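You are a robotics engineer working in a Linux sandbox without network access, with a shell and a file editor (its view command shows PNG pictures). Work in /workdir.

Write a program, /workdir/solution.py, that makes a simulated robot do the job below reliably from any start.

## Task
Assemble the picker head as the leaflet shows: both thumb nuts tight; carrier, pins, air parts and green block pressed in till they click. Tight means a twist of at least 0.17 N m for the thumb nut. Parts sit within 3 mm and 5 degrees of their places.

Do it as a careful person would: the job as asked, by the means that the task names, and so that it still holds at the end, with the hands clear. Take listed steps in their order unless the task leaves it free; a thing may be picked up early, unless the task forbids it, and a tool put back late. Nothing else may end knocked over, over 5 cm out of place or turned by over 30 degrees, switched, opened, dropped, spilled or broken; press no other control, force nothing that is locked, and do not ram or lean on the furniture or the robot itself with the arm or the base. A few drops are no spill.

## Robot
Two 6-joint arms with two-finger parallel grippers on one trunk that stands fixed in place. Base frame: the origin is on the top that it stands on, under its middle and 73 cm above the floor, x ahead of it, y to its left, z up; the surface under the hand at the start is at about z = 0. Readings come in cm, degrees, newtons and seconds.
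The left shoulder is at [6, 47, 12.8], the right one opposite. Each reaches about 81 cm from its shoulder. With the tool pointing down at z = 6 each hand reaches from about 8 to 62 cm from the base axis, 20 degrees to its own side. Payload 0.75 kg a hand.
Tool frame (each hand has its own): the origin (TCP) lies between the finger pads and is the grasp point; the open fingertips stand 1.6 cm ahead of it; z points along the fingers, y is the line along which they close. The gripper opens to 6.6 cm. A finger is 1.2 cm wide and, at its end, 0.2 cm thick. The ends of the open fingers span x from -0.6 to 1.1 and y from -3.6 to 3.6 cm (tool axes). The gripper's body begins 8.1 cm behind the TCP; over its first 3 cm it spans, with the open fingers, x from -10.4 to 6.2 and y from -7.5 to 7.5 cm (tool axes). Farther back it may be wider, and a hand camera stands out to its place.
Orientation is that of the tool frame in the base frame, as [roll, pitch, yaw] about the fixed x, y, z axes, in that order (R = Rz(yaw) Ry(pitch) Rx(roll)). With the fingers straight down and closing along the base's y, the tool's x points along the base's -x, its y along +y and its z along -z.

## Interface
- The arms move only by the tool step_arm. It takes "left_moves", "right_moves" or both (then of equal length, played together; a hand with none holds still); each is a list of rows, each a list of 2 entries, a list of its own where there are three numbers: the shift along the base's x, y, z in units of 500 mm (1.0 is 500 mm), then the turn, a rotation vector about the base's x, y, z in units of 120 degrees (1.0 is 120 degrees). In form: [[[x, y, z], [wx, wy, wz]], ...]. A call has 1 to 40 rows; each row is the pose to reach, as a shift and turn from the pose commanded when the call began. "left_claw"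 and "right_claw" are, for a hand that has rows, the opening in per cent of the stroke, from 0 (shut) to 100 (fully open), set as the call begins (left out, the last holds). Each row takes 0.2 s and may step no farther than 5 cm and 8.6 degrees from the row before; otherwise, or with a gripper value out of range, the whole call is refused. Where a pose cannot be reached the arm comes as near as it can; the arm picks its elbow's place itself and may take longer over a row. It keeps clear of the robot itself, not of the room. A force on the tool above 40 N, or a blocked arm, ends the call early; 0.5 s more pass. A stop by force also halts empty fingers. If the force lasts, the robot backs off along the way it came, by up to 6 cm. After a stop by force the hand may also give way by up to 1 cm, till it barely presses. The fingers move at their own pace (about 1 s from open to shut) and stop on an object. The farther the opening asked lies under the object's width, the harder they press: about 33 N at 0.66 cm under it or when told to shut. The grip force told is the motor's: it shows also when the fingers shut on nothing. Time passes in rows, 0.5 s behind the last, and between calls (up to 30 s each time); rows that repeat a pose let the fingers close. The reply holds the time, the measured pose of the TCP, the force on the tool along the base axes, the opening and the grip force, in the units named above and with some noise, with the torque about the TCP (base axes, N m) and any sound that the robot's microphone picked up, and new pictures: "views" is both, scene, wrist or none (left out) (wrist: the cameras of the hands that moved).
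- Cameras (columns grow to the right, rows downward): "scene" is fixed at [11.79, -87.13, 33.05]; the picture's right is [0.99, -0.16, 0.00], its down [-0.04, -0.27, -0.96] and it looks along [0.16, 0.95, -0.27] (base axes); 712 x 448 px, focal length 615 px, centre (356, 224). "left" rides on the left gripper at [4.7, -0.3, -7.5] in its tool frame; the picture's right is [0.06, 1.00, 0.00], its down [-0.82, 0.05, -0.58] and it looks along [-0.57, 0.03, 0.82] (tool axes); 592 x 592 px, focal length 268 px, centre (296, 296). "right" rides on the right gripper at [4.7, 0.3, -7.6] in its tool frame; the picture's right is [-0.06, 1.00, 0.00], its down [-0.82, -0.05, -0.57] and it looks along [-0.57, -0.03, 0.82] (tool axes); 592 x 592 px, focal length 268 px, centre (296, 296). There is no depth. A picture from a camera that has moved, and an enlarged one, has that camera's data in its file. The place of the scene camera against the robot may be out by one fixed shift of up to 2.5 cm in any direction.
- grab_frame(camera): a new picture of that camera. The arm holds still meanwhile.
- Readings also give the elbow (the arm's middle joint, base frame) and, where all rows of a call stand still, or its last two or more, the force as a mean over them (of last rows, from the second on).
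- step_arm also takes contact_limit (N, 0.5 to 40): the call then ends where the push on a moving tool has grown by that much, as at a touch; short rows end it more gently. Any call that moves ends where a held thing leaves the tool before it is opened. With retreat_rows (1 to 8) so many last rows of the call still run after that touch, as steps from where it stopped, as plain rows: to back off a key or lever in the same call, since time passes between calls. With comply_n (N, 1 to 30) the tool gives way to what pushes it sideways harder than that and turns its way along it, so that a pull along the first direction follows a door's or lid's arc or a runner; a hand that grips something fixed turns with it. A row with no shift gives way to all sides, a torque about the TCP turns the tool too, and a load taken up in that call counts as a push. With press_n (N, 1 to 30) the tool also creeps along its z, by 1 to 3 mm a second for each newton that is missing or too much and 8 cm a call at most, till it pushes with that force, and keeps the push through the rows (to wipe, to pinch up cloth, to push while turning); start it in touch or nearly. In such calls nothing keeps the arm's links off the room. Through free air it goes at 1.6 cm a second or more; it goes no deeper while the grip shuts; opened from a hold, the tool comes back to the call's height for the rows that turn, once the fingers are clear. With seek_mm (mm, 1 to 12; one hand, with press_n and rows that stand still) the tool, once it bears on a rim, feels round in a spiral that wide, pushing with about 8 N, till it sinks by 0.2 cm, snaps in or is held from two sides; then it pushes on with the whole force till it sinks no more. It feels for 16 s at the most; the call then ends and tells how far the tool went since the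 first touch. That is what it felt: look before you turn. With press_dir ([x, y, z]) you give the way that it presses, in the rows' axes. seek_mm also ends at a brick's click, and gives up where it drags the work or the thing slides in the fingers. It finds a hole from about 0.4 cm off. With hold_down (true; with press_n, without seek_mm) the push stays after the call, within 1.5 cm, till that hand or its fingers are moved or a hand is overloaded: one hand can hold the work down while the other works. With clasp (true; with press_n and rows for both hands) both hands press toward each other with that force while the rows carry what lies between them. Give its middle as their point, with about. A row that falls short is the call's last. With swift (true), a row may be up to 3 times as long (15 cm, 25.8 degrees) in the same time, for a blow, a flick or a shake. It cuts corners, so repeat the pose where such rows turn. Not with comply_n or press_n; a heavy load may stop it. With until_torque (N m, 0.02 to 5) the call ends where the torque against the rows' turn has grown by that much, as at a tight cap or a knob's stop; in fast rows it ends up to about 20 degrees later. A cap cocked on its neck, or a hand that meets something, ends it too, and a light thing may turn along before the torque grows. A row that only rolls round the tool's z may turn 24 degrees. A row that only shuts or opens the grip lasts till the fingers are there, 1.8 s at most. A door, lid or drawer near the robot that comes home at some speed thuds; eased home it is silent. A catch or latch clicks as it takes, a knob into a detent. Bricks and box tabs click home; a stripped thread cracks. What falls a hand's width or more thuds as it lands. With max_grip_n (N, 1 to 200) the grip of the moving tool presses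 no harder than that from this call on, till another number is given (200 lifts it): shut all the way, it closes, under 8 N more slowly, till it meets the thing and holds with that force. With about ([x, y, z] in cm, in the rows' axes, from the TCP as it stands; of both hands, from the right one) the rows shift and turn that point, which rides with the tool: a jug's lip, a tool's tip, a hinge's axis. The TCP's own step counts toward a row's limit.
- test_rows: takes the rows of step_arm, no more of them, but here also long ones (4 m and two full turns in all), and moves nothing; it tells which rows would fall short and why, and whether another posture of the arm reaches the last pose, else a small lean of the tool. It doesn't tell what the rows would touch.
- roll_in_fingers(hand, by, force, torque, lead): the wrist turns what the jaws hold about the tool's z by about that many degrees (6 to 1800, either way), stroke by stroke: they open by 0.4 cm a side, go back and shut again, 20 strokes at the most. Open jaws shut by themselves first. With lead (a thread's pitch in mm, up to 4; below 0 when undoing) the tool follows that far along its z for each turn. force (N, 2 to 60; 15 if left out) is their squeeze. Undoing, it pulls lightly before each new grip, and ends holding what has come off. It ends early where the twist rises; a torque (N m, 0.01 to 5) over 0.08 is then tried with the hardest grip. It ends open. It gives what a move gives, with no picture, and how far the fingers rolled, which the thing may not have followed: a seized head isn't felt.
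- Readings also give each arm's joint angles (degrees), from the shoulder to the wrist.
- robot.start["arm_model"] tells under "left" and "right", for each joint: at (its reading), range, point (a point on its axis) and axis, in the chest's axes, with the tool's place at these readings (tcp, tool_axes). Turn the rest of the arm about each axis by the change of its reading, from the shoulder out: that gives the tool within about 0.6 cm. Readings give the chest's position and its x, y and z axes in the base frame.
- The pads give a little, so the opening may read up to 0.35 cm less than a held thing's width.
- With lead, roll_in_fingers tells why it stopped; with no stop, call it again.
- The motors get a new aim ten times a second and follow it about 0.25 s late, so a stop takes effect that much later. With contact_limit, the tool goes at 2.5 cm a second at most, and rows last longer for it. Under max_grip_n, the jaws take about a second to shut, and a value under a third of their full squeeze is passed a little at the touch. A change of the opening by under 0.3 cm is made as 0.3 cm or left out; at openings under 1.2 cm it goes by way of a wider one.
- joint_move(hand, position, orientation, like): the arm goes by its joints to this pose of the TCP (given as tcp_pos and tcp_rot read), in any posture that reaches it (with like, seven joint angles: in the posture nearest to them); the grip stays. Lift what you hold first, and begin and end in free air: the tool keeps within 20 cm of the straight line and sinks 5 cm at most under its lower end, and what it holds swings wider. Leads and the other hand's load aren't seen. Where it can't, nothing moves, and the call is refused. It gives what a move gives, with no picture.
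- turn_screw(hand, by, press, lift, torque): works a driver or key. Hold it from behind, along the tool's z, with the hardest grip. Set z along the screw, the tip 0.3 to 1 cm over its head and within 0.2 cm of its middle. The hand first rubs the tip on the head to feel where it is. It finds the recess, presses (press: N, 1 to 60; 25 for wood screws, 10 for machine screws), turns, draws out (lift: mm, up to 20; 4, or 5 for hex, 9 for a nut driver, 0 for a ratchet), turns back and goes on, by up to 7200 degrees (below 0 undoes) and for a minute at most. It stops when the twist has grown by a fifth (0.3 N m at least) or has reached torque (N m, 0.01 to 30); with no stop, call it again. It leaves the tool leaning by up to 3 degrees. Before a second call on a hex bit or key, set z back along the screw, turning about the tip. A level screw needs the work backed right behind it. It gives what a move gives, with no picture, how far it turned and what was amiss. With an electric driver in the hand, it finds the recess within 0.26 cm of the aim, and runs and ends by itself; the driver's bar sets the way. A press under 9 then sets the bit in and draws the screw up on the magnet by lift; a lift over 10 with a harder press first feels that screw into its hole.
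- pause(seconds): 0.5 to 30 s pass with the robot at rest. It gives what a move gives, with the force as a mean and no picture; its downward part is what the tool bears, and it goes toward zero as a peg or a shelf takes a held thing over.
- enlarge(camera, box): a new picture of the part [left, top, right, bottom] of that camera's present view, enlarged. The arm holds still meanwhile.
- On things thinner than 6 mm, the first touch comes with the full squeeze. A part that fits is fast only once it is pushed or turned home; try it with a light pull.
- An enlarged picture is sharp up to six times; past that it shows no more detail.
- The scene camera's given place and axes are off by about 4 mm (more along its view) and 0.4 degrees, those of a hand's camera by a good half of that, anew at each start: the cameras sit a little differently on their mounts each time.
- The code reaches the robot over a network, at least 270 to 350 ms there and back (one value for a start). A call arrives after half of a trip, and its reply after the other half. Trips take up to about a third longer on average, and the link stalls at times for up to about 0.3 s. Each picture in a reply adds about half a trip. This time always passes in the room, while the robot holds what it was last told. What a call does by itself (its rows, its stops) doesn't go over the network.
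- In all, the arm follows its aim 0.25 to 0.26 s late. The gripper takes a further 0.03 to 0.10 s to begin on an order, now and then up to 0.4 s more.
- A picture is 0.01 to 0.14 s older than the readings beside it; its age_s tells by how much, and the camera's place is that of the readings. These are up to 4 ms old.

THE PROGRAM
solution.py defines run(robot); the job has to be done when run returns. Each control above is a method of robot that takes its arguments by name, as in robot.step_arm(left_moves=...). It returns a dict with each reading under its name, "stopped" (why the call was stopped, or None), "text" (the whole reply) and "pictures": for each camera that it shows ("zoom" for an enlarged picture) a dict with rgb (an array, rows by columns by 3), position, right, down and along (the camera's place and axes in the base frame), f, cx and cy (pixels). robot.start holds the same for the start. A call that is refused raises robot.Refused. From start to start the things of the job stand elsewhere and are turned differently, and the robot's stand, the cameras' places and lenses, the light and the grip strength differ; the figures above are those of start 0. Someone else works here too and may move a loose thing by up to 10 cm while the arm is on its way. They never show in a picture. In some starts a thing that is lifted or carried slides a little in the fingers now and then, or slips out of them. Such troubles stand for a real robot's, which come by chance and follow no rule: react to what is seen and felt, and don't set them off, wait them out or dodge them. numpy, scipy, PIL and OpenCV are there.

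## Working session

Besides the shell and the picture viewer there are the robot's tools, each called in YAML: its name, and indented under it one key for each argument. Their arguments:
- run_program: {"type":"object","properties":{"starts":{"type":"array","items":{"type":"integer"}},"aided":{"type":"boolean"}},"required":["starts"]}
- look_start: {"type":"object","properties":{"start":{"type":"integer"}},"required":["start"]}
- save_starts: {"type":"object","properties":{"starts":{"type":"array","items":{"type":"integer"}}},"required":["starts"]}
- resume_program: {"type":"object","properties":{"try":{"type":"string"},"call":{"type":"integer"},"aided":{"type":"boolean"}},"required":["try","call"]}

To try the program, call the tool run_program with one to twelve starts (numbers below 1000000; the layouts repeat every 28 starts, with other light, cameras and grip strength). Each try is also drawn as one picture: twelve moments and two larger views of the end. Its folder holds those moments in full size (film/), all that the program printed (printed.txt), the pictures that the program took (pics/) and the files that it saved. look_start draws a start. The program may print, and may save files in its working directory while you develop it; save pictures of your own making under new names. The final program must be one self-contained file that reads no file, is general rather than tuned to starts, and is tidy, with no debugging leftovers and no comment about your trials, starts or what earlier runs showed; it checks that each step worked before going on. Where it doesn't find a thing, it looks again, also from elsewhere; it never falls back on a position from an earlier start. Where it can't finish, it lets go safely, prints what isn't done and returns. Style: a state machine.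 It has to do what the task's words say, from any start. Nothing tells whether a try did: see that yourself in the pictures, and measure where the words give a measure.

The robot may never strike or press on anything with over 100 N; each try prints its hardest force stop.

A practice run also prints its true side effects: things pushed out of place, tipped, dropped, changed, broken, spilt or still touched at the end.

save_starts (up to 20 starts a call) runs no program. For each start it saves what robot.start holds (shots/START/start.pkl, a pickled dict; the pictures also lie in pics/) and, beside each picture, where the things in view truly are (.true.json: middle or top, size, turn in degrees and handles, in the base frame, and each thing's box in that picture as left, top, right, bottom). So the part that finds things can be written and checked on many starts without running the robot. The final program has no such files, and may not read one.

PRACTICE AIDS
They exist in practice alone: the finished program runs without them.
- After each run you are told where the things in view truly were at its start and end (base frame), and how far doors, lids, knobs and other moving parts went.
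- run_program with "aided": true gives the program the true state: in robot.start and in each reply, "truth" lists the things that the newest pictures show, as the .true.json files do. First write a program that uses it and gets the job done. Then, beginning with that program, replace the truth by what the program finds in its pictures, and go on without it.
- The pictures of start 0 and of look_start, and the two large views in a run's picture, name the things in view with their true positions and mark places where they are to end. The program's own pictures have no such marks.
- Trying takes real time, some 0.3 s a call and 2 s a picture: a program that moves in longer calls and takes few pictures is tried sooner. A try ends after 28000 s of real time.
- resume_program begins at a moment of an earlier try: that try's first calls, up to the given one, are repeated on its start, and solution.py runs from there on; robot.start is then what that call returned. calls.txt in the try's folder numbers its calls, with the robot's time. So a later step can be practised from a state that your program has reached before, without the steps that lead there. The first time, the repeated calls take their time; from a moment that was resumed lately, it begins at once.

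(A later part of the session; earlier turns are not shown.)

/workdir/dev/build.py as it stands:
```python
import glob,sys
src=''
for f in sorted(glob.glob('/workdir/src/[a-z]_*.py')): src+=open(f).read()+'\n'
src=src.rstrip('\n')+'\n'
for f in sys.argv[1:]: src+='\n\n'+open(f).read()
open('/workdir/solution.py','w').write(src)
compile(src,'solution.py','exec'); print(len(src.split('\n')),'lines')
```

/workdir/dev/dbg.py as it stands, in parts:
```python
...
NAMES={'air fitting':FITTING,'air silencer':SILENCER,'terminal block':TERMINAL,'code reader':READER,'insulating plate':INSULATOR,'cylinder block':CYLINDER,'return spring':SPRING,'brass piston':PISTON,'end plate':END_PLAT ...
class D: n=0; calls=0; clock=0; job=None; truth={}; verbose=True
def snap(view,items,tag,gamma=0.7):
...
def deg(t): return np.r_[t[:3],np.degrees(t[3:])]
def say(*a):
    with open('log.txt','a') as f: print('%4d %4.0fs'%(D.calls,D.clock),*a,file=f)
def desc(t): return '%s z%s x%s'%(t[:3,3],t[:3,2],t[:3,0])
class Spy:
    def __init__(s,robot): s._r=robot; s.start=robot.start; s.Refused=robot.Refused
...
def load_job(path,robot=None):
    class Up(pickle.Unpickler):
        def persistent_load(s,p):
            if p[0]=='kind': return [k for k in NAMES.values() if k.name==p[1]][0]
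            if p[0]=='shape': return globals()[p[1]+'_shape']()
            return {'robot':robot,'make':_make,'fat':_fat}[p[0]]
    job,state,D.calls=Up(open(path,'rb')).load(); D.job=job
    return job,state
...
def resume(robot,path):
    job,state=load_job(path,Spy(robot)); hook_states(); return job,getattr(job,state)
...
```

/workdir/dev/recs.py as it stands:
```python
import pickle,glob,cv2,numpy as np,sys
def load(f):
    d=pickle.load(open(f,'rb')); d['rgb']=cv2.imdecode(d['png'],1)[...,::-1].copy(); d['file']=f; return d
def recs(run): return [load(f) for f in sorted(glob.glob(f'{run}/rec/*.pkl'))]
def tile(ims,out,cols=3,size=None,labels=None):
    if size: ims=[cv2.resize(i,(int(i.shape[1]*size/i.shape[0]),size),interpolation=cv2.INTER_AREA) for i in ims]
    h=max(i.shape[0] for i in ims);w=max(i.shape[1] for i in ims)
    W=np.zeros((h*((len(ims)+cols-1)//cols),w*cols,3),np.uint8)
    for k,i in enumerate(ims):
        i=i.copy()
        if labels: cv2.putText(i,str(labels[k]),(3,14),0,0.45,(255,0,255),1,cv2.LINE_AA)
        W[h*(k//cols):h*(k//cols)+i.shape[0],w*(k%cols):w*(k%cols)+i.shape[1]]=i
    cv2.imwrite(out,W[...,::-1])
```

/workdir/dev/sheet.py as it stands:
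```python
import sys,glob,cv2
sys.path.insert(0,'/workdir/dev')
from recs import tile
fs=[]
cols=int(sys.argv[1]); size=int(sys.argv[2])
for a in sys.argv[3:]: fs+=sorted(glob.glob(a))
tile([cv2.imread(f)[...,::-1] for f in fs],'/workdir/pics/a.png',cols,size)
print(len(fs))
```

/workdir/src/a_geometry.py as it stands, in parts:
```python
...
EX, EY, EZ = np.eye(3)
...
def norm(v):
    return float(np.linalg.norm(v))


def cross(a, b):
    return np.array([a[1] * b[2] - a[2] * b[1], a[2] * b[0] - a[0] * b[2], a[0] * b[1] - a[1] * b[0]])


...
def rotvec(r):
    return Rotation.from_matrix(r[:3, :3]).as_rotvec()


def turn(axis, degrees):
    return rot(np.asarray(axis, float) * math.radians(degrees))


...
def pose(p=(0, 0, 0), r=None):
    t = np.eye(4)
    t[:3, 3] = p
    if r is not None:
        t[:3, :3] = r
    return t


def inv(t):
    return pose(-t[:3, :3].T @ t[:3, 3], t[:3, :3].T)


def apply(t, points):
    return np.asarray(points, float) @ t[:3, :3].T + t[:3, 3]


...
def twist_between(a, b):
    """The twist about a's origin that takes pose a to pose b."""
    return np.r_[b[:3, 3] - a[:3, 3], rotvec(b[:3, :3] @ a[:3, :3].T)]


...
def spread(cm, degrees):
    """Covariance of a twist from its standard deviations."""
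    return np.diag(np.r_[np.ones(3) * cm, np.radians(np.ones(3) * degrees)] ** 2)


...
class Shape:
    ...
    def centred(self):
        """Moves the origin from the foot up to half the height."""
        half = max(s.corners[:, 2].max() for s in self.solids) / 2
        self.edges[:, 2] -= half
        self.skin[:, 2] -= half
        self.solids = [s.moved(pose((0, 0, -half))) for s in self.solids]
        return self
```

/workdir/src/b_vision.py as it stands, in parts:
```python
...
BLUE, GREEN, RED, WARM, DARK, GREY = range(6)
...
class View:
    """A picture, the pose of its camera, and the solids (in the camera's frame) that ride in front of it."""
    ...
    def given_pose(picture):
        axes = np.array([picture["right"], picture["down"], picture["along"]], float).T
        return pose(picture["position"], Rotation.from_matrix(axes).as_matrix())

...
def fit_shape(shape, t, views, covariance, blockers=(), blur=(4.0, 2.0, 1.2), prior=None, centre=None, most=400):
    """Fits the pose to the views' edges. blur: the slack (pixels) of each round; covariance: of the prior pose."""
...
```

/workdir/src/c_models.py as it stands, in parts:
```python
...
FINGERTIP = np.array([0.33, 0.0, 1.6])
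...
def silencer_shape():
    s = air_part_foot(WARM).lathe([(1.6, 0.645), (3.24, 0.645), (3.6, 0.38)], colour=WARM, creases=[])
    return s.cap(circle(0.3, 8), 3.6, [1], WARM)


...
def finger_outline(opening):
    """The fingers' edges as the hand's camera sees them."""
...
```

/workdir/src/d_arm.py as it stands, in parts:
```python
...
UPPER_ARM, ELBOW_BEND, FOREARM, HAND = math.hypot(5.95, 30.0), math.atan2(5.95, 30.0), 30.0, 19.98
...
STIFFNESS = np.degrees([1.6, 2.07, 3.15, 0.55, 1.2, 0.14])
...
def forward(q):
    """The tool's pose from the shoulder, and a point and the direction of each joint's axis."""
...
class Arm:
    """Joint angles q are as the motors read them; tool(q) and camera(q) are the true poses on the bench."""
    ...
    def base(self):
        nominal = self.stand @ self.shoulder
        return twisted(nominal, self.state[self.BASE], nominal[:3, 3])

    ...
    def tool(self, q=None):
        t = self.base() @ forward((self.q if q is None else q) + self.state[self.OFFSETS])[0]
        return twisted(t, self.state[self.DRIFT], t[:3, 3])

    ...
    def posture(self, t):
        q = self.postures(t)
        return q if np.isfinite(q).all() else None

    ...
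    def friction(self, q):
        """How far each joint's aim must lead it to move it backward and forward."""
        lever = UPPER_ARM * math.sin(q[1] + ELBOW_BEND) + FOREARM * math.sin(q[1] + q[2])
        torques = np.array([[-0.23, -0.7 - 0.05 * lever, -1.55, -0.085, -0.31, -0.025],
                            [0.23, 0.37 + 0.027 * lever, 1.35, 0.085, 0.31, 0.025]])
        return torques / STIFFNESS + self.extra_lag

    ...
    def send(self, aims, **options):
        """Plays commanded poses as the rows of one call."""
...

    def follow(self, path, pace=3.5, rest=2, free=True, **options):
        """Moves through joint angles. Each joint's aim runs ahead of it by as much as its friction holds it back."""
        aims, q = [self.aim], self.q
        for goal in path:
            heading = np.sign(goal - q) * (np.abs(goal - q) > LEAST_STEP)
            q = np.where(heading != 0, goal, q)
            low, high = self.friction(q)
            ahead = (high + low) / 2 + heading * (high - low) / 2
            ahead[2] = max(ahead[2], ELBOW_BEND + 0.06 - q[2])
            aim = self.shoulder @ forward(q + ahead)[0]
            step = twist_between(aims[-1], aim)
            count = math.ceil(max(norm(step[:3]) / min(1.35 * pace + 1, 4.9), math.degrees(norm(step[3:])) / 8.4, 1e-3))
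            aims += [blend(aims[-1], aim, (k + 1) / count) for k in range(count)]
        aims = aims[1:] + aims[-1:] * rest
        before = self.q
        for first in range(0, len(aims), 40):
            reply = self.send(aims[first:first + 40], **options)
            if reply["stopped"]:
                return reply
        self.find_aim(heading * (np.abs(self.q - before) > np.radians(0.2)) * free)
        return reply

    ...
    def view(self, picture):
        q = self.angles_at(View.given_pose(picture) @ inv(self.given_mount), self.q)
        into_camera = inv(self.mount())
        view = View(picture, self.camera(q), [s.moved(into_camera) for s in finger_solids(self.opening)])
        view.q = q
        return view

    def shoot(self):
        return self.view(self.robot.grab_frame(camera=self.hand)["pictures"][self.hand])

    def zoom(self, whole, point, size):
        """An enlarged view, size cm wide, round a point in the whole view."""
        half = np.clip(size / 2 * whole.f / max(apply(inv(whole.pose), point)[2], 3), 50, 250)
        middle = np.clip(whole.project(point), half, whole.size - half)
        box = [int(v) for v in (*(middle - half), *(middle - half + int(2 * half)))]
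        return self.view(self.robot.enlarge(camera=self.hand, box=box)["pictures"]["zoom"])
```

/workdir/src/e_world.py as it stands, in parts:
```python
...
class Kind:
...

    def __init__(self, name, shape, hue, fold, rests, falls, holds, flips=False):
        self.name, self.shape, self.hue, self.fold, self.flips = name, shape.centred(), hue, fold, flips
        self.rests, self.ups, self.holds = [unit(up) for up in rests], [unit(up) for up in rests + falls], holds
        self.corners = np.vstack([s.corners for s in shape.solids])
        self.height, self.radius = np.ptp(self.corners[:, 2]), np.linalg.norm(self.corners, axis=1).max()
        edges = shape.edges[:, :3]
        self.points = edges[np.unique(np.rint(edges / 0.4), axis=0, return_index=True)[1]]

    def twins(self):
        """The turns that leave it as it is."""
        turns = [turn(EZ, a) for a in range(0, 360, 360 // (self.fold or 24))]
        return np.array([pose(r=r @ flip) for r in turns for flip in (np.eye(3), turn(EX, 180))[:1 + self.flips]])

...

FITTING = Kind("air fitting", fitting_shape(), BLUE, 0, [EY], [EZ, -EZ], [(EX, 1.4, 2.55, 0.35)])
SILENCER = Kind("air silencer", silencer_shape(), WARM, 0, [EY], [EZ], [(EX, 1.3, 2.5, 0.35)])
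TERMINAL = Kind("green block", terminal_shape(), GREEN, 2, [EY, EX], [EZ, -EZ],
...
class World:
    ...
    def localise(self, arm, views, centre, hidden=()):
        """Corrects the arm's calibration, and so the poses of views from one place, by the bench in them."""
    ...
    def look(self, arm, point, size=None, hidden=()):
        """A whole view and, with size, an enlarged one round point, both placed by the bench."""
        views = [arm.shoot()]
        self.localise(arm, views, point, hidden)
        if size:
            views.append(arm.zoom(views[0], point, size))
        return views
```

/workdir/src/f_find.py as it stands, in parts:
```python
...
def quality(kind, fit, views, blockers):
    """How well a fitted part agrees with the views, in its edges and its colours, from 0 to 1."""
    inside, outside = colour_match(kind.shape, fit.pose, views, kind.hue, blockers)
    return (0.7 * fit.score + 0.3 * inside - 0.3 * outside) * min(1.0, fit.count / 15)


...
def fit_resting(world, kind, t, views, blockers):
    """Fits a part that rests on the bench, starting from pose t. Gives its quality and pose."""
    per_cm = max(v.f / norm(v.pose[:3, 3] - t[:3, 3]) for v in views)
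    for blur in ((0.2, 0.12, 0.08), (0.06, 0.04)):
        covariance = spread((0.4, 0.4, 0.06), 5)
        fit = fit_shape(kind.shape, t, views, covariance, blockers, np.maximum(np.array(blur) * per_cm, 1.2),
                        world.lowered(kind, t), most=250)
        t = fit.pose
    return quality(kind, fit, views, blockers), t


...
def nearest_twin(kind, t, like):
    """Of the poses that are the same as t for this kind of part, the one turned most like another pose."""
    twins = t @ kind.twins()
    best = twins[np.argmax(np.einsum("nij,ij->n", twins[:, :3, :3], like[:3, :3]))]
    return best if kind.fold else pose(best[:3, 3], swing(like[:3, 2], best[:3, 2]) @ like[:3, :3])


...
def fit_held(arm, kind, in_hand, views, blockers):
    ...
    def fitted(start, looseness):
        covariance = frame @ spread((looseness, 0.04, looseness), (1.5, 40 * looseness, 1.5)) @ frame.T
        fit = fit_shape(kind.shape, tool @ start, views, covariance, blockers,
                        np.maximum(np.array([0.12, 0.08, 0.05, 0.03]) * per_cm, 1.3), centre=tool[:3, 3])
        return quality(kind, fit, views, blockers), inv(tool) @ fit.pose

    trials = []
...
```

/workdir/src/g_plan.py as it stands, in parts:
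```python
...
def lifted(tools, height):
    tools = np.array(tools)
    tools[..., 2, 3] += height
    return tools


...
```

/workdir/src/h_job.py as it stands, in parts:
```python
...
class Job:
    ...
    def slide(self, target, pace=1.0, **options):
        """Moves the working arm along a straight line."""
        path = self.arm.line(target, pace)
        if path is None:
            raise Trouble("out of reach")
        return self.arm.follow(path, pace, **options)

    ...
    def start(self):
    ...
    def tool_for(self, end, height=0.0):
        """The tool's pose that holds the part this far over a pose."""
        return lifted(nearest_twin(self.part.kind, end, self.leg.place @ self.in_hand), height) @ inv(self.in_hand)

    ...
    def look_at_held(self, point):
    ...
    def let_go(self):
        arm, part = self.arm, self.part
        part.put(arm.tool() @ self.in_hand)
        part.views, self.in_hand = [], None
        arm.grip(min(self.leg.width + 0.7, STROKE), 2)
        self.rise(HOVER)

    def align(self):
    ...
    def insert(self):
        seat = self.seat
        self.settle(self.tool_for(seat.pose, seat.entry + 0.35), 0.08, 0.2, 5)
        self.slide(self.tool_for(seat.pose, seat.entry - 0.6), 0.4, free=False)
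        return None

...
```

View /workdir/pics/a.png

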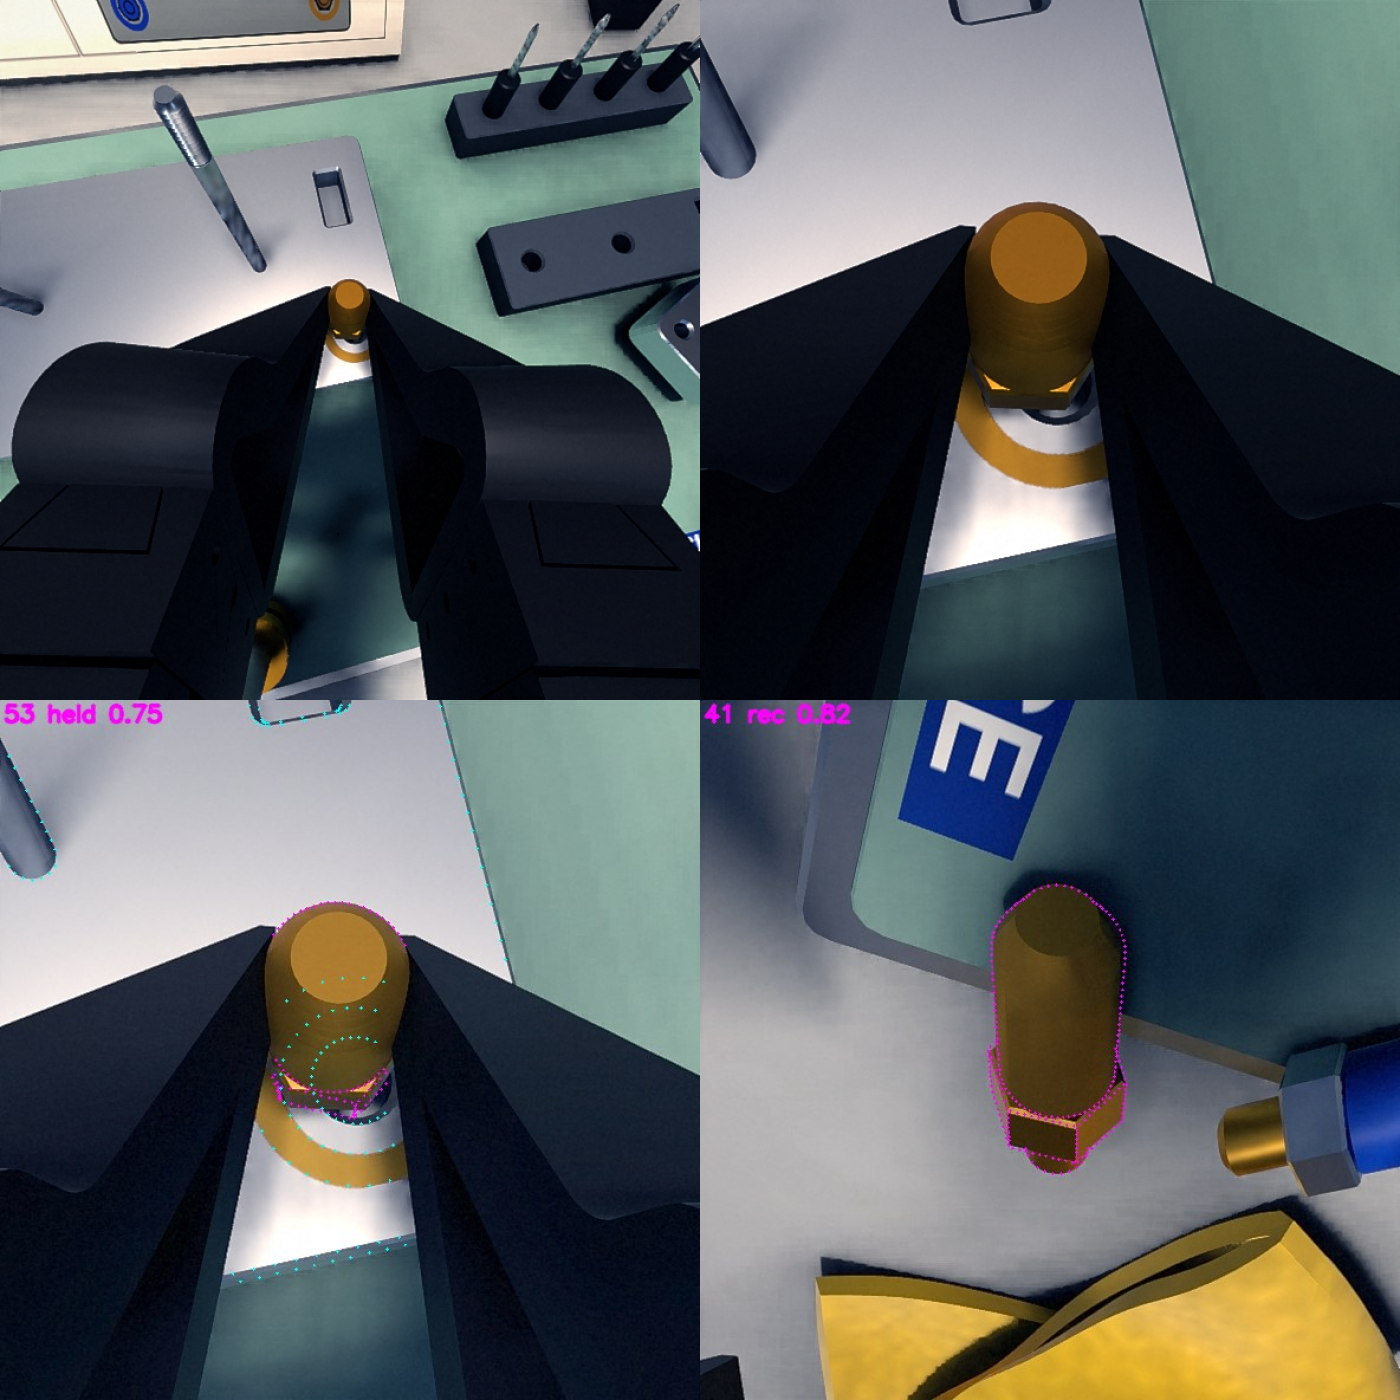

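```bash
cd /workdir && python - <<'E'
import re
def sub(f,a,b,n=1):
    s=open(f).read(); assert s.count(a)>=1,(f,a); open(f,'w').write(s.replace(a,b) if n==0 else s.replace(a,b,n))
sub('src/c_models.py','''[(1.6, 0.645), (3.24, 0.645), (3.6, 0.38)], colour=WARM, creases=[])''','''[(1.6, 0.645), (3.22, 0.645), (3.6, 0.415)], colour=WARM, creases=[2])''')
sub('src/e_world.py','''        views = [arm.shoot()]
        self.localise(arm, views, point, hidden)
        if size:
            views.append(arm.zoom(views[0], point, size))
        return views''','''        views = [arm.shoot()]
        if size:
            views.append(arm.zoom(views[0], point, size))
        self.localise(arm, views, point, hidden)
        return views''')
sub('src/e_world.py','''    def twins(self):''','''    def rolling(self, t):
        """The covariance of its pose t that comes from its being round."""
        return block_diag(np.zeros((3, 3)), np.outer(t[:3, 2], t[:3, 2]) * (0 if self.fold else 0.1))

    def twins(self):''')
sub('src/f_find.py','''        covariance = spread((0.4, 0.4, 0.06), 5)
''','''        covariance = spread((0.4, 0.4, 0.06), 5) + kind.rolling(t)
''')
sub('src/f_find.py','''        fit = fit_shape(kind.shape, tool @ start, views, covariance, blockers,
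                        np.maximum(np.array([0.12, 0.08, 0.05, 0.03]) * per_cm, 1.3), centre=tool[:3, 3])
        return quality(kind, fit, views, blockers), inv(tool) @ fit.pose
''','''        t = tool @ start
        grip = t[:3, 3] + t[:3, 2] * ((apply(tool, FINGERTIP / 2) - t[:3, 3]) @ t[:3, 2])
        blur = np.maximum(np.array([0.12, 0.08, 0.05, 0.03]) * per_cm, 1.3)
        fit = max((fit_shape(kind.shape, t @ pose(r=turn(EZ, roll)), views, covariance + kind.rolling(t), blockers, blur,
                             centre=grip) for roll in kind.rolls), key=lambda f: f.score)
        return quality(kind, fit, views, blockers), inv(tool) @ fit.pose
''')
sub('src/e_world.py','''    def __init__(self, name, shape, hue, fold, rests, falls, holds, flips=False):
        self.name, self.shape, self.hue, self.fold, self.flips = name, shape.centred(), hue, fold, flips
''','''    def __init__(self, name, shape, hue, fold, rests, falls, holds, flips=False, rolls=(0,)):
        self.name, self.shape, self.hue, self.fold, self.flips = name, shape.centred(), hue, fold, flips
        self.rolls = rolls
''')
sub('src/e_world.py','''[(EX, 1.4, 2.55, 0.35)])''','''[(EX, 1.4, 2.55, 0.35)], rolls=(0, 20, 40))''')
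sub('src/e_world.py','''[(EX, 1.3, 2.5, 0.35)])''','''[(EX, 1.3, 2.5, 0.35)], rolls=(0, 20, 40))''')
sub('src/d_arm.py','''            low, high = self.friction(q)
            ahead = (high + low) / 2 + heading * (high - low) / 2
            ahead[2] = max(ahead[2], ELBOW_BEND + 0.06 - q[2])
            aim = self.shoulder @ forward(q + ahead)[0]
''','''            aim = self.aim_for(q, heading)
''')
sub('src/d_arm.py','''    def follow(self, path,''','''    def aim_for(self, q, heading, torques=0.0):
        """The commanded pose that brings the joints to q, each turning its way against friction and these torques."""
        low, high = self.friction(q)
        ahead = (high + low) / 2 + heading * (high - low) / 2 + torques / STIFFNESS
        ahead[2] = max(ahead[2], ELBOW_BEND + 0.06 - q[2])
        return self.shoulder @ forward(q + ahead)[0]

    def push(self, point, forces, sink=0.15):
        """Pushes straight down at a point with one force after another, while the tool keeps its place and lean."""
        lower = self.posture(lifted(self.tool(), -sink))
        _, points, axes = forward(self.q + self.state[self.OFFSETS])
        levers = (axes * np.cross(apply(inv(self.base()), point) - points, -EZ)).sum(1) / 100
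        heading = np.clip((lower - self.q) / np.abs(lower - self.q).max() * 10, -1, 1)
        return self.send([self.aim_for(lower, heading, force * levers) for force in forces])

    def follow(self, path,''')
E
cat >> dev/dbg.py <<'E'
def truth(name,off=(32.5,9,0),near=None):
    ts=[t for t in D.last.get('truth') or [] if name in t['name']]
    return [(np.array(t['centre'])-off,t.get('tilt'),t.get('yaw')) for t in ts]
E
cat > dev/x5.py <<'E'
def run(robot):
    job,state=resume(robot,'/workdir/runs/014_start1/st/0053_insert.pkl')
    arm,seat=job.arm,job.seat
    def st(tag):
        say(tag,'part err',deg(twist_between(nearest_twin(seat.kind,seat.pose,arm.tool()@job.in_hand),arm.tool()@job.in_hand)),'F',arm.force,'T',arm.torque,truth('silencer'))
    st('a')
    job.align(); st('b')
    job.insert(); st('c')
    job.look_at_held(seat.pose[:3,3]); st('d')
    job.slide(job.tool_for(seat.pose,0),0.4,free=False); st('e')
    for f in (5,10,15,20,25):
        r=arm.push(seat.pose[:3,3],[f-3,f,f,f,f]); st('push %d'%f)
        if f==5: print(r['text'][:1500]); print(list(r))
    arm.push(seat.pose[:3,3],[15,5,0,0],0.01); st('rel')
    job.look_at_held(seat.pose[:3,3]); st('f')
    job.let_go(); job.world.look(arm,seat.pose[:3,3],6); say(truth('silencer'))
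E
python dev/build.py dev/dbg.py dev/x5.py
```

```text
1833 lines
```

resume_program:
  try: "014_start1"
  call: 53
  aided: true

```text
start 1: the program crashed; ended at 109 s after 0 calls; force stops 0; side effects: head silencer is still touched; picture: runs/015_start1/film.png
truly, at the start (base frame, cm): insulating plate middle [37.8, 30.5, 2.0], turned -90.0 degrees; cylinder block middle [21.0, 30.5, 3.1], turned -90.0 degrees; return spring middle [7.3, 3.4, 1.1], turned 7.0 degrees; brass piston middle [18.1, 7.3, 3.5], turned 90.0 degrees; end plate middle [29.4, 30.5, 2.0], turned -90.0 degrees; code reader middle [47.2, -19.6, 1.2], turned 3.0 degrees; thumb nut middle [13.1, 20.8, 0.8], turned 100.0 degrees; thumb nut middle [16.5, -13.6, 1.6], turned -24.0 degrees; pin carrier middle [25.4, -13.8, 2.0], turned -65.0 degrees; gripper pin middle [38.5, -8.0, 3.6], turned -90.0 degrees; gripper pin middle [38.5, -11.0, 3.6], turned -90.0 degrees; gripper pin middle [38.5, -14.0, 3.6], turned -90.0 degrees; gripper pin middle [38.5, -17.0, 3.6], turned -90.0 degrees; air fitting middle [22.1, -20.9, 1.5], turned 137.0 degrees; air silencer middle [18.4, -21.6, 1.5], turned -160.0 degrees; terminal block middle [14.3, -2.6, 1.1], turned 180.0 degrees
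truly, at the end (base frame, cm): insulating plate middle [37.8, 30.5, 2.0], turned -90.0 degrees; cylinder block middle [21.0, 30.5, 3.1], turned -90.0 degrees; return spring middle [7.3, 3.4, 1.1], turned 7.0 degrees; end plate middle [29.4, 30.5, 2.0], turned -90.0 degrees; code reader middle [47.2, -19.6, 1.2], turned 3.0 degrees; thumb nut middle [13.1, 20.8, 0.8], turned 100.0 degrees; thumb nut middle [16.5, -13.6, 1.6], turned -24.0 degrees; pin carrier middle [25.4, -13.8, 2.0], turned -65.0 degrees; gripper pin middle [38.5, -8.0, 3.6], turned -90.0 degrees; gripper pin middle [38.5, -11.0, 3.6], turned -90.0 degrees; gripper pin middle [38.5, -14.0, 3.6], turned -90.0 degrees; gripper pin middle [38.5, -17.0, 3.6], turned -90.0 degrees; air fitting middle [22.1, -20.9, 1.5], turned 137.0 degrees; air silencer middle [29.0, 1.6, 4.9], turned 76.0 degrees; terminal block middle [14.3, -2.6, 1.1], turned 180.0 degrees; picker parts board middle [29.0, 9.0, 1.1], turned -90.0 degrees
Traceback (most recent call last):
  File "solution.py", line 1822, in run
    st('a')
    ~~^^^^^
  File "solution.py", line 1821, in st
    say(tag,'part err',deg(twist_between(nearest_twin(seat.kind,seat.pose,arm.tool()@job.in_hand),arm.tool()@job.in_hand)),'F',arm.force,'T',arm.torque,truth('silencer'))
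                                                                                                                                                        ~~~~~^^^^^^^^^^^^
  File "solution.py", line 1813, in truth
    ts=[t for t in D.last.get('truth') or [] if name in t['name']]
                   ^^^^^^
AttributeError: type object 'D' has no attribute 'last'
```

```bash
cd /workdir && sed -i 's/^class D: n=0;/class D: last={}; n=0;/' dev/dbg.py && sed -i "s/^    arm,seat=job.arm,job.seat/    arm,seat=job.arm,job.seat; D.last=robot.start/" dev/x5.py && python dev/build.py dev/dbg.py dev/x5.py
```

```text
1833 lines
```

resume_program:
  try: "014_start1"
  call: 53
  aided: true

```text
start 1: the program crashed; ended at 131 s after 16 calls; force stops 1, the hardest at 40 N; side effects: head silencer is still touched; picture: runs/016_start1/film.png
truly, at the start (base frame, cm): insulating plate middle [37.8, 30.5, 2.0], turned -90.0 degrees; cylinder block middle [21.0, 30.5, 3.1], turned -90.0 degrees; return spring middle [7.3, 3.4, 1.1], turned 7.0 degrees; brass piston middle [18.1, 7.3, 3.5], turned 90.0 degrees; end plate middle [29.4, 30.5, 2.0], turned -90.0 degrees; code reader middle [47.2, -19.6, 1.2], turned 3.0 degrees; thumb nut middle [13.1, 20.8, 0.8], turned 100.0 degrees; thumb nut middle [16.5, -13.6, 1.6], turned -24.0 degrees; pin carrier middle [25.4, -13.8, 2.0], turned -65.0 degrees; gripper pin middle [38.5, -8.0, 3.6], turned -90.0 degrees; gripper pin middle [38.5, -11.0, 3.6], turned -90.0 degrees; gripper pin middle [38.5, -14.0, 3.6], turned -90.0 degrees; gripper pin middle [38.5, -17.0, 3.6], turned -90.0 degrees; air fitting middle [22.1, -20.9, 1.5], turned 137.0 degrees; air silencer middle [18.4, -21.6, 1.5], turned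 -160.0 degrees; terminal block middle [14.3, -2.6, 1.1], turned 180.0 degrees
truly, at the end (base frame, cm): insulating plate middle [37.8, 30.5, 2.0], turned -90.0 degrees; cylinder block middle [21.0, 30.5, 3.1], turned -90.0 degrees; return spring middle [7.3, 3.4, 1.1], turned 7.0 degrees; brass piston middle [18.1, 7.3, 3.5], turned 90.0 degrees; end plate middle [29.4, 30.5, 2.0], turned -90.0 degrees; code reader middle [47.2, -19.6, 1.2], turned 3.0 degrees; thumb nut middle [13.1, 20.8, 0.8], turned 100.0 degrees; thumb nut middle [16.5, -13.6, 1.6], turned -24.0 degrees; pin carrier middle [25.4, -13.8, 2.0], turned -65.0 degrees; gripper pin middle [38.5, -8.0, 3.6], turned -90.0 degrees; gripper pin middle [38.5, -11.0, 3.6], turned -90.0 degrees; gripper pin middle [38.5, -14.0, 3.6], turned -90.0 degrees; gripper pin middle [38.5, -17.0, 3.6], turned -90.0 degrees; air fitting middle [22.1, -20.9, 1.5], turned 137.0 degrees; air silencer middle [28.9, 1.2, 3.5], turned 76.0 degrees; terminal block middle [14.3, -2.6, 1.1], turned 180.0 degrees
clock: 125.2
left_tcp_pos: [28.86, 2.49, 5.44]
left_tcp_rot: [177.8, -46.8, -9.9]
left_wrist_force: [1.0, -4.6, 14.3]
left_mean force: [-0.29, -4.61, 15.03]
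left_wrist_torque: [0.27, -0.2, 0.32]
left_opening: 1.16
left_gripper_force: 33.3
left_joint angles: [78.2, 25.5, 0.0, 101.8, -61.7, 48.9, -71.3]
left_elbow: [9.8, 29.1, 37.3]
right_tcp_pos: [26.83, -47.03, 22.67]
right_tcp_rot: [176.7, 0.6, 179.0]
right_wrist_force: [0.3, 0.7, 0.3]
right_mean force: [1.37, -0.2, -0.19]
right_wrist_torque: [0.0, -0.01, -0.01]
right_opening: 6.59
right_gripper_force: 0.0
right_joint angles: [-3.3, -29.0, 0.0, 117.7, 3.3, 90.9, -2.2]
right_elbow: [-3.31, -46.51, 41.9]
left joints allow a turn about the tool's z of: [100.0, -240.0]
chest position: [-0.0, 0.0, 12.81]
chest axes: [[1.0, 0.0, 0.0002], [0.0, 1.0, 0.0], [-0.0002, 0.0, 1.0]]
['stopped', 'text', 'clock', 'left_tcp_pos', 'left_tcp_rot', 'left_wrist_force', 'left_mean force', 'left_wrist_torque', 'left_opening', 'left_gripper_force', 'left_joint angles', 'left_elbow', 'right_tcp_pos', 'right_tcp_rot', 'right_wrist_force', 'right_mean force', 'right_wrist_torque', 'right_opening', 'right_gripper_force', 'right_joint angles', 'right_elbow', "left joints allow a turn about the tool's z of", 'chest position', 'chest axes', 'truth', 'pictures']
Traceback (most recent call last):
  File "solution.py", line 1828, in run
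    r=arm.push(seat.pose[:3,3],[f-3,f,f,f,f]); st('push %d'%f)
  File "solution.py", line 894, in push
    return self.send([self.aim_for(lower, heading, force * levers) for force in forces])
           ~~~~~~~~~^^^^^^^^^^^^^^^^^^^^^^^^^^^^^^^^^^^^^^^^^^^^^^^^^^^^^^^^^^^^^^^^^^^^
  File "solution.py", line 874, in send
    reply = self.call("step_arm", **{self.hand + "_moves": rows}, **options)
  File "solution.py", line 843, in call
    reply = getattr(self.robot, name)(**arguments)
  File "solution.py", line 1736, in f
    r=getattr(s._r,name)(**k); D.calls+=1; D.clock=r.get('clock',D.clock); D.last=r
Refused: row 1 steps farther than a row can; nothing moved
```

```bash
cd /workdir && d=$(ls -d runs/* | tail -1) && cut -c1-260 $d/log.txt
```

```text
  53    0s a part err [-0.17  0.41  1.55 -0.38  1.32 -0.  ] F [ 1.15 -3.31  4.56] T [0.01 0.09 0.09] [(array([-3.5, -7.4,  4.9]), 1, 76.0)]
  53    0s ALIGN air silencer
  54  110s    slide [-4.69 -7.51  6.61] err [ 0.05 -0.02  0.2  -0.07  0.2   0.24] F [-2. 14.  1.]
  56  110s    localise 0.86 n 504 corr [ 0.01  0.02 -0.   -0.01 -0.01 -0.  ]
  56  110s   held 0.80 change [-0.04 -0.01  0.09  8.36 -0.38 -7.33] cpu 0.4
  56  110s b part err [ 0.09  0.01  1.82  0.47  0.33 -0.  ] F [-2.13 13.82  0.9 ] T [-0.22  0.22 -0.17] [(array([-3.2, -7.9,  5.3]), 0, 76.0)]
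  56  110s INSERT air silencer
  57  114s    slide [-4.73 -7.49  6.24] err [-0.07  0.09 -0.06 -0.16 -0.14 -0.03] F [ 1. -3.  5.]
  58  115s    slide [-4.73 -7.49  6.24] err [-0.01  0.08 -0.06  0.12  0.09 -0.1 ] F [-3. 12.  1.]
  59  116s    slide [-4.73 -7.49  6.24] err [ 0.1  -0.01  0.1  -0.   -0.1   0.03] F [-2. 14.  1.]
  60  118s    slide [-4.73 -7.49  6.24] err [ 0.01  0.06  0.01  0.22 -0.04  0.05] F [ 2. -7. -1.]
  61  120s    slide [-4.73 -7.49  5.29] err [-0.05 -0.04  0.53 -0.25 -0.19 -0.02] F [-4.  3. 12.]
  61  120s c part err [-0.05 -0.05  0.86 -0.25 -0.19  0.  ] F [-4.21  2.91 12.07] T [0.22 0.11 0.12] [(array([-3.4, -7.9,  4.3]), 0, 76.0)]
  63  120s    localise 0.86 n 470 corr [-0.02  0.   -0.02 -0.   -0.06  0.  ]
  63  120s   held 0.81 change [ -0.02   0.     0.01  43.35  -1.07 -40.32] cpu 0.4
  63  120s d part err [-0.07 -0.04  0.82  0.23  0.69  0.  ] F [-4.21  2.91 12.07] T [0.22 0.11 0.12] [(array([-3.4, -7.9,  4.3]), 0, 76.0)]
  64  123s    slide [-4.75 -7.48  4.97] err [ 0.02 -0.07  0.8  -0.7  -0.26  0.12] F [-4.  4. 12.]
  64  123s e part err [ 0.02 -0.08  0.81 -0.7  -0.26 -0.  ] F [-3.65  4.25 12.4 ] T [0.2  0.11 0.13] [(array([-3.3, -7.9,  4.4]), 2, 76.0)]
  65  125s push 5 part err [ 0.02 -0.07  0.79 -0.87 -0.41 -0.  ] F [-0.29 -4.61 15.03] T [ 0.27 -0.2   0.32] [(array([-3.3, -7.9,  4.3]), 1, 76.0)]
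  66  127s push 10 part err [ 0.01 -0.05  0.76 -1.09 -0.46 -0.  ] F [-0.83 -3.16 22.95] T [ 0.18 -0.31  0.33] [(array([-3.4, -7.9,  4.3]), 1, 76.0)]
  67  129s    ! step_arm None | heard: snap
  67  129s push 15 part err [-0.32  0.15 -0.24 -0.82  0.64 -0.  ] F [ 1.88 -7.37 23.  ] T [ 0.03 -0.27  0.29] [(array([-3.6, -7.7,  3.5]), 1, 76.0)]
  68  130s    ! step_arm stopped in row 3 (left hand): the force on the tool passed its limit at 40 N (the readings are from after the stop); the commanded pose is now the measured one | stops so far: 1, the hardest at 40 N / stopped in row 3 (left hand): the 
  68  130s push 20 part err [-0.36  0.09 -0.38 -1.07  0.73 -0.  ] F [ 1.3  1.9 -3.7] T [ 0.03 -0.09  0.08] [(array([-3.6, -7.8,  3.5]), 1, 76.0)]
```

```bash
cd /workdir && python dev/sheet.py 2 750 'runs/016_start1/dbg/*'
```

```text
2
```

View /workdir/pics/a.png

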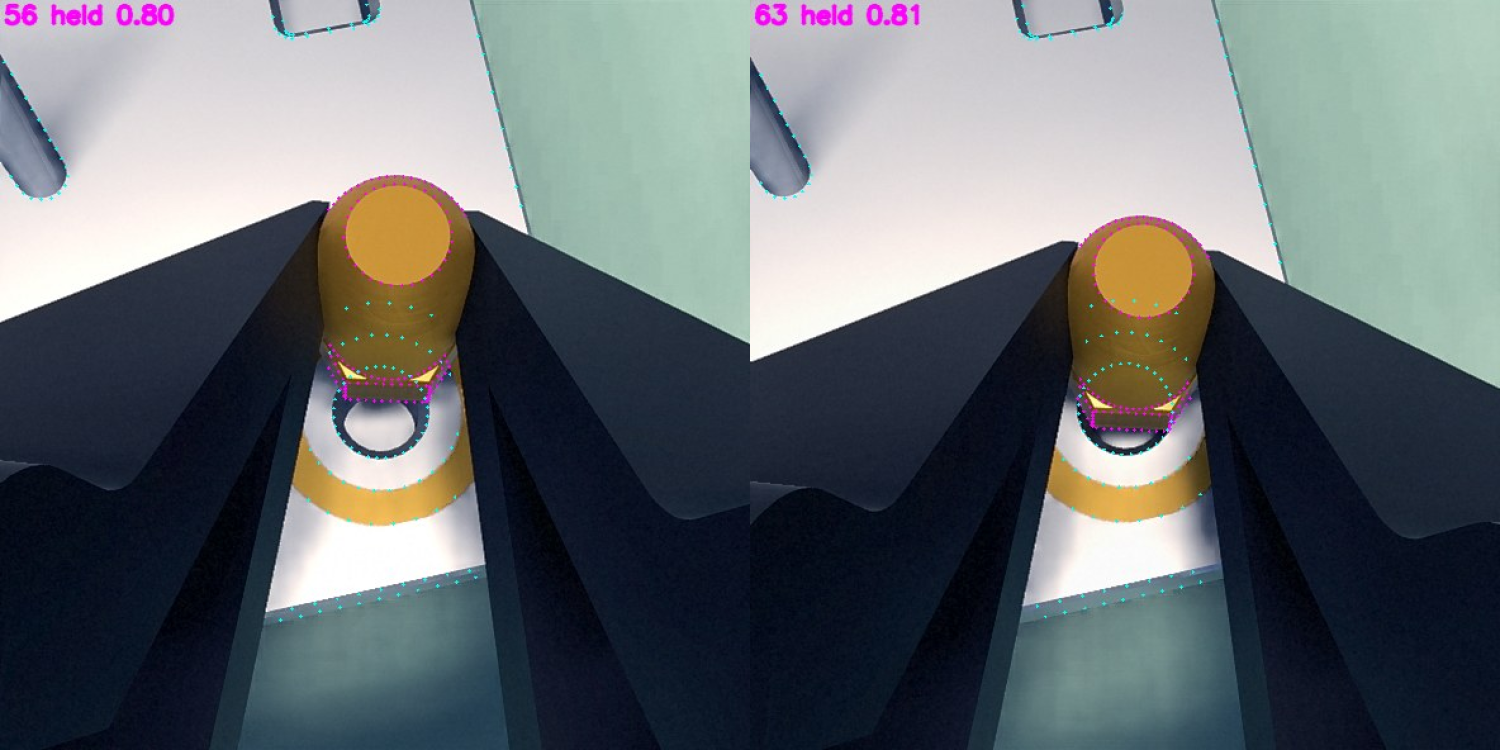

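```bash
cd /workdir && cat > t.py <<'E'
from dev.tools import *
exec(open('dev/dbg.py').read())
job,state=load_job('runs/014_start1/st/0053_insert.pkl')
arm=job.arm
v=arm.view(cam('runs/014_start1/pics/067_zoom.png'))
print(deg(twist_between(arm.tool(),arm.tool(v.q))))
print(np.degrees(arm.q),np.degrees(v.q))
print(arm.given_mount, inv(arm.reading)@View.given_pose(cam('runs/014_start1/pics/067_zoom.png')))
print(desc(arm.tool()@job.in_hand), desc(job.in_hand))
print(deg(arm.state[6:12]))
E
python t.py; cat runs/014_start1/pics/067_zoom.json; cat runs/014_start1/pics/066_left.json
```

```text
[ 0.22 -0.06  0.03 -0.01 -0.13  0.02]
[-77.31  23.91 101.18  55.84  48.94  77.95] [-77.08  24.06 100.92  55.96  48.88  78.11]
[[ 0.06 -0.82 -0.57  4.6 ]
 [ 1.    0.05  0.03 -0.29]
 [ 0.   -0.58  0.82 -7.6 ]
 [ 0.    0.    0.    1.  ]] [[ 0.06 -0.82 -0.57  4.77]
 [ 1.    0.05  0.03 -0.28]
 [ 0.   -0.57  0.82 -7.48]
 [ 0.    0.    0.    1.  ]]
[-3.77 -7.39  5.03] z[0.02 0.01 1.  ] x[ 0.43  0.9  -0.02] [-0.23  0.02  1.79] z[ 0.72 -0.01 -0.69] x[ 0.12 -0.98  0.14]
[ 0.31  0.1  -0.02  0.15  0.11 -0.03]
{"position": [27.12, 3.62, 14.8], "right": [-0.162, -0.9854, 0.0523], "down": [-0.9772, 0.1528, -0.1474], "along": [0.1373, -0.0749, -0.9877], "f": 915.4, "cx": 287.4, "cy": 376.4, "age_s": 0.047}{"position": [27.13, 3.61, 14.82], "right": [-0.1618, -0.9854, 0.0529], "down": [-0.9773, 0.1525, -0.1476], "along": [0.1374, -0.0755, -0.9877], "f": 267.5, "cx": 296.0, "cy": 296.0, "age_s": 0.03}
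```

```bash
cd /workdir && cat dev/recs.py; ls runs/011_start1 runs/009_start1 runs/011_start1/rec | head -30; cat > t.py <<'E'
from dev.tools import *
def rd(r,h): return pose(r[h+'_tcp_pos'],Rotation.from_euler('xyz',r[h+'_tcp_rot'],degrees=True).as_matrix())
st=pickle.load(open('shots/1/start.pkl','rb'))
for h in ('left','right'): print(h,(inv(rd(st,h))@View.given_pose(st['pictures'][h]))[:3,3])
E
python t.py
```

```text
import pickle,glob,cv2,numpy as np,sys
def load(f):
    d=pickle.load(open(f,'rb')); d['rgb']=cv2.imdecode(d['png'],1)[...,::-1].copy(); d['file']=f; return d
def recs(run): return [load(f) for f in sorted(glob.glob(f'{run}/rec/*.pkl'))]
def tile(ims,out,cols=3,size=None,labels=None):
    if size: ims=[cv2.resize(i,(int(i.shape[1]*size/i.shape[0]),size),interpolation=cv2.INTER_AREA) for i in ims]
    h=max(i.shape[0] for i in ims);w=max(i.shape[1] for i in ims)
    W=np.zeros((h*((len(ims)+cols-1)//cols),w*cols,3),np.uint8)
    for k,i in enumerate(ims):
        i=i.copy()
        if labels: cv2.putText(i,str(labels[k]),(3,14),0,0.45,(255,0,255),1,cv2.LINE_AA)
        W[h*(k//cols):h*(k//cols)+i.shape[0],w*(k%cols):w*(k%cols)+i.shape[1]]=i
    cv2.imwrite(out,W[...,::-1])
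runs/009_start1:
calls.txt
film
film.png
pics
printed.txt
rec
solution.py

runs/011_start1:
calls.txt
dbg
film
film.png
pics
printed.txt
solution.py
state.pkl
left [ 4.596 -0.294 -7.603]
right [ 4.706  0.318 -7.633]ls: cannot access 'runs/011_start1/rec': No such file or directory
```

```bash
cd /workdir && cat > t.py <<'E'
from dev.tools import *
def rd(r,h): return pose(r[h+'_tcp_pos'],Rotation.from_euler('xyz',r[h+'_tcp_rot'],degrees=True).as_matrix())
R=recs('runs/007_start1')
print(R[0].keys())
for d in R[::3][:16]:
    r=d.get('r') or d.get('reply') or d
    for h in ('left','right'):
        if h+'_tcp_pos' in r:
            t=inv(rd(r,h))@View.given_pose(d)
            if norm(t[:3,3])<12: print(h,t[:3,3],t[:3,2])
E
python t.py
```

```text
dict_keys(['position', 'right', 'down', 'along', 'f', 'cx', 'cy', 'age_s', 'png', 'cam', 'tag', 'read', 'rgb', 'file'])
```

```bash
cd /workdir && sed -i "s/r=d.get('r') or d.get('reply') or d/r=d['read']/" t.py && python t.py; python - <<'E'
import pickle,glob
d=pickle.load(open(sorted(glob.glob('/workdir/runs/007_start1/rec/*.pkl'))[2],'rb')); print(d['read'].keys(),d['tag'])
E
cat dev/base0.py | grep -n -i -A8 "def shot\|def rec\|def save" | head -40
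```

```text
dict_keys(['position', 'right', 'down', 'along', 'f', 'cx', 'cy', 'age_s', 'png', 'cam', 'tag', 'read', 'rgb', 'file'])
left [ 4.578 -0.295 -7.56 ] [-0.577  0.033  0.816]
left [ 4.803 -0.197 -7.551] [-0.573  0.035  0.819]
left [ 4.602 -0.245 -7.583] [-0.575  0.035  0.817]
left [ 4.604 -0.255 -7.558] [-0.575  0.034  0.817]
left [ 4.563 -0.253 -7.605] [-0.575  0.035  0.817]
left [ 4.641 -0.379 -7.59 ] [-0.575  0.032  0.818]
left [ 4.629 -0.179 -7.567] [-0.576  0.036  0.817]
dict_keys(['stopped', 'text', 'clock', 'left_tcp_pos', 'left_tcp_rot', 'left_wrist_force', 'left_wrist_torque', 'left_opening', 'left_gripper_force', 'left_joint angles', 'left_elbow', 'right_tcp_pos', 'right_tcp_rot', 'right_wrist_force', 'right_wrist_torque', 'right_opening', 'right_gripper_force', 'right_joint angles', 'right_elbow', 'chest position', 'chest axes', 'truth', "left joints allow a turn about the tool's z of", "right joints allow a turn about the tool's z of", 'taken']) kin
51:def rec(b,r,tag=''):
52-    os.makedirs('rec',exist_ok=True)
53-    for k,c in r['pictures'].items():
54-        d={a:v for a,v in c.items() if a!='rgb'}
55-        d['png']=cv2.imencode('.png',c['rgb'][...,::-1])[1]; d['cam']=k; d['tag']=tag
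56-        d['read']={a:v for a,v in b.last.items() if a not in('pictures','arm_model')}
57-        pickle.dump(d,open(f'rec/{b.n:03d}.pkl','wb')); b.n+=1
58-def fk(h,a):
59-    R=Rz(a[0])@Ry(a[1]); p=SH[h]+R@[5.95,0,30]; R=R@Ry(a[2]); p=p+R@[0,0,30]
```

```bash
cd /workdir && cat > t.py <<'E'
from dev.tools import *
def rd(r,h): return pose(r[h+'_tcp_pos'],Rotation.from_euler('xyz',r[h+'_tcp_rot'],degrees=True).as_matrix())
for run in ('007_start1','007_start2','007_start13','008_start1'):
  R=recs('runs/'+run)
  for h in ('left','right'):
    A=[];b=[];W=[];Rs=[]
    for d in R:
        r=d['read']; T=rd(r,h); C=View.given_pose(d)
        if norm((inv(T)@C)[:3,3]-(4.7,0,-7.6))<1:
            A.append(np.c_[T[:3,:3],np.eye(3)]); b.append(C[:3,3]-T[:3,3]); Rs.append((T,C))
    if len(A)<4: continue
    A=np.vstack(A);b=np.concatenate(b); x=np.linalg.lstsq(A,b,rcond=None)[0]; x0=np.linalg.lstsq(A[:,:3],b,rcond=None)[0]
    M=(inv(Rs[0][0])@Rs[0][1])[:3,:3]
    w=np.concatenate([rotvec(C[:3,:3]@M.T@T[:3,:3].T) for T,C in Rs]); y=np.linalg.lstsq(A,w,rcond=None)[0]; y0=np.linalg.lstsq(A[:,:3],w,rcond=None)[0]
    print(run,h,len(b)//3,x,'rms %.3f vs %.3f'%((A@x-b).std(),(A[:,:3]@x0-b).std()),np.degrees(y),'%.3f vs %.3f'%(np.degrees(A@y-w).std(),np.degrees(A[:,:3]@y0-w).std()))
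E
python t.py; sed -n 1,50p dev/base0.py | grep -n "last" 
```

```text
007_start1 left 22 [ 4.7   -0.279 -7.556  0.116 -0.027  0.028] rms 0.016 vs 0.051 [ 0.072 -0.076  0.013 -0.021 -0.119 -0.033] 0.028 vs 0.053
007_start2 left 65 [ 4.701 -0.278 -7.57  -0.112 -0.123  0.012] rms 0.020 vs 0.058 [-0.037 -0.039  0.108 -0.039  0.008  0.075] 0.032 vs 0.036
007_start13 left 66 [ 4.701 -0.284 -7.558  0.097  0.073  0.027] rms 0.017 vs 0.045 [ 0.062 -0.04   0.074 -0.003  0.076  0.001] 0.036 vs 0.047
007_start13 right 66 [ 4.699  0.28  -7.56  -0.049  0.031  0.064] rms 0.015 vs 0.028 [-0.034 -0.067  0.002  0.008  0.063  0.02 ] 0.038 vs 0.044
008_start1 left 10 [ 18.301   3.983 -28.374  -4.371  -5.806 -24.118] rms 0.006 vs 0.012 [ 16.556   2.064 -31.498  -2.437  -4.875 -35.226] 0.034 vs 0.038
008_start1 right 10 [7.119 4.552 0.07  4.38  4.89  6.385] rms 0.009 vs 0.012 [ 0.217  4.718 -1.09   4.717 -0.218 -1.163] 0.013 vs 0.014
11:        s.r=robot; s.last=dict(robot.start); s.n=0
14:        s.last.update(r); return r
15:    def pose(s,h): return np.array(s.last[h+'_tcp_pos'],float),rpy(s.last[h+'_tcp_rot'])
```

```bash
cd /workdir && cat > t.py <<'E'
from dev.tools import *
class R: pass
for k in range(0,18,2):
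    r=R(); r.start=pickle.load(open(f'shots/{k}/start.pkl','rb')); out=[]
    for h in ('left','right'):
        arm=Arm(r,h); M=arm.given_mount.copy(); M[:3,3]=(4.7,-0.28*arm.side,-7.56)
        v=View(r.start['pictures'][h],M); f=finger_outline(arm.opening)
        fit=fit_shape(f,np.eye(4),[v],spread(0.25,0.3),blur=(8,6,4,3,2,1.5,1.2),centre=M[:3,3])
        tw=twist_between(M,inv(fit.pose)@M)
        out+=[h,'%.0f %.2f'%(v.f,fit.score),tw[:3].round(2),np.degrees(tw[3:]).round(2),(arm.given_mount-M)[:3,3].round(2)]
    print(k,*out)
E
python t.py
```

```text
0 left 268 1.00 [-0.23 -0.17 -0.13] [-0.09 -0.01 -0.04] [ 0.14  0.08 -0.  ] right 268 0.99 [ 0.07  0.14 -0.01] [-0.1  -0.08  0.2 ] [ 0.01 -0.04 -0.08]
2 left 268 0.97 [-0.1  -0.12  0.22] [-0.17 -0.11 -0.07] [ 0.14 -0.13 -0.  ] right 268 0.99 [0.03 0.02 0.15] [ 0.03 -0.09  0.18] [-0.06 -0.04 -0.08]
4 left 268 0.96 [-0.16 -0.01  0.09] [-0.11 -0.07 -0.11] [ 0.16 -0.08 -0.04] right 268 0.99 [ 0.01 -0.23  0.08] [ 0.34  0.09 -0.13] [-0.04 -0.04 -0.07]
6 left 268 0.99 [ 0.07 -0.28 -0.29] [ 0.15 -0.04 -0.27] [0.05 0.17 0.01] right 268 0.98 [ 0.1  -0.03  0.07] [ 0.26 -0.07 -0.06] [ 0.09 -0.03 -0.09]
8 left 268 0.99 [ 0.08  0.05 -0.26] [-0.12 -0.09  0.02] [-0.09  0.13 -0.02] right 268 0.99 [ 0.13  0.05 -0.22] [ 0.17  0.02 -0.17] [ 0.07  0.04 -0.07]
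10 left 268 0.93 [0.21 0.13 0.06] [-0.05  0.01 -0.12] [-0.1 -0.1 -0. ] right 268 0.98 [-0.25  0.11  0.36] [ 0.01 -0.01  0.2 ] [-0.01  0.07 -0.06]
12 left 268 0.99 [ 0.07  0.01 -0.39] [-0.08 -0.04 -0.06] [-0.1   0.08 -0.02] right 268 0.97 [ 0.02 -0.04  0.28] [ 0.25  0.01 -0.17] [ 0.06  0.01 -0.07]
14 left 268 0.99 [-0.03 -0.15  0.02] [-0.08 -0.07 -0.01] [-0.01  0.14 -0.03] right 268 0.99 [-0.15  0.27 -0.07] [ 0.26  0.06 -0.28] [ 0.07 -0.02 -0.06]
16 left 268 0.99 [-0.11 -0.3   0.2 ] [-0.13  0.14  0.18] [ 0.07  0.14 -0.05] right 268 0.99 [-0.11  0.14  0.31] [0.02 0.01 0.2 ] [ 0.06 -0.06 -0.1 ]
```

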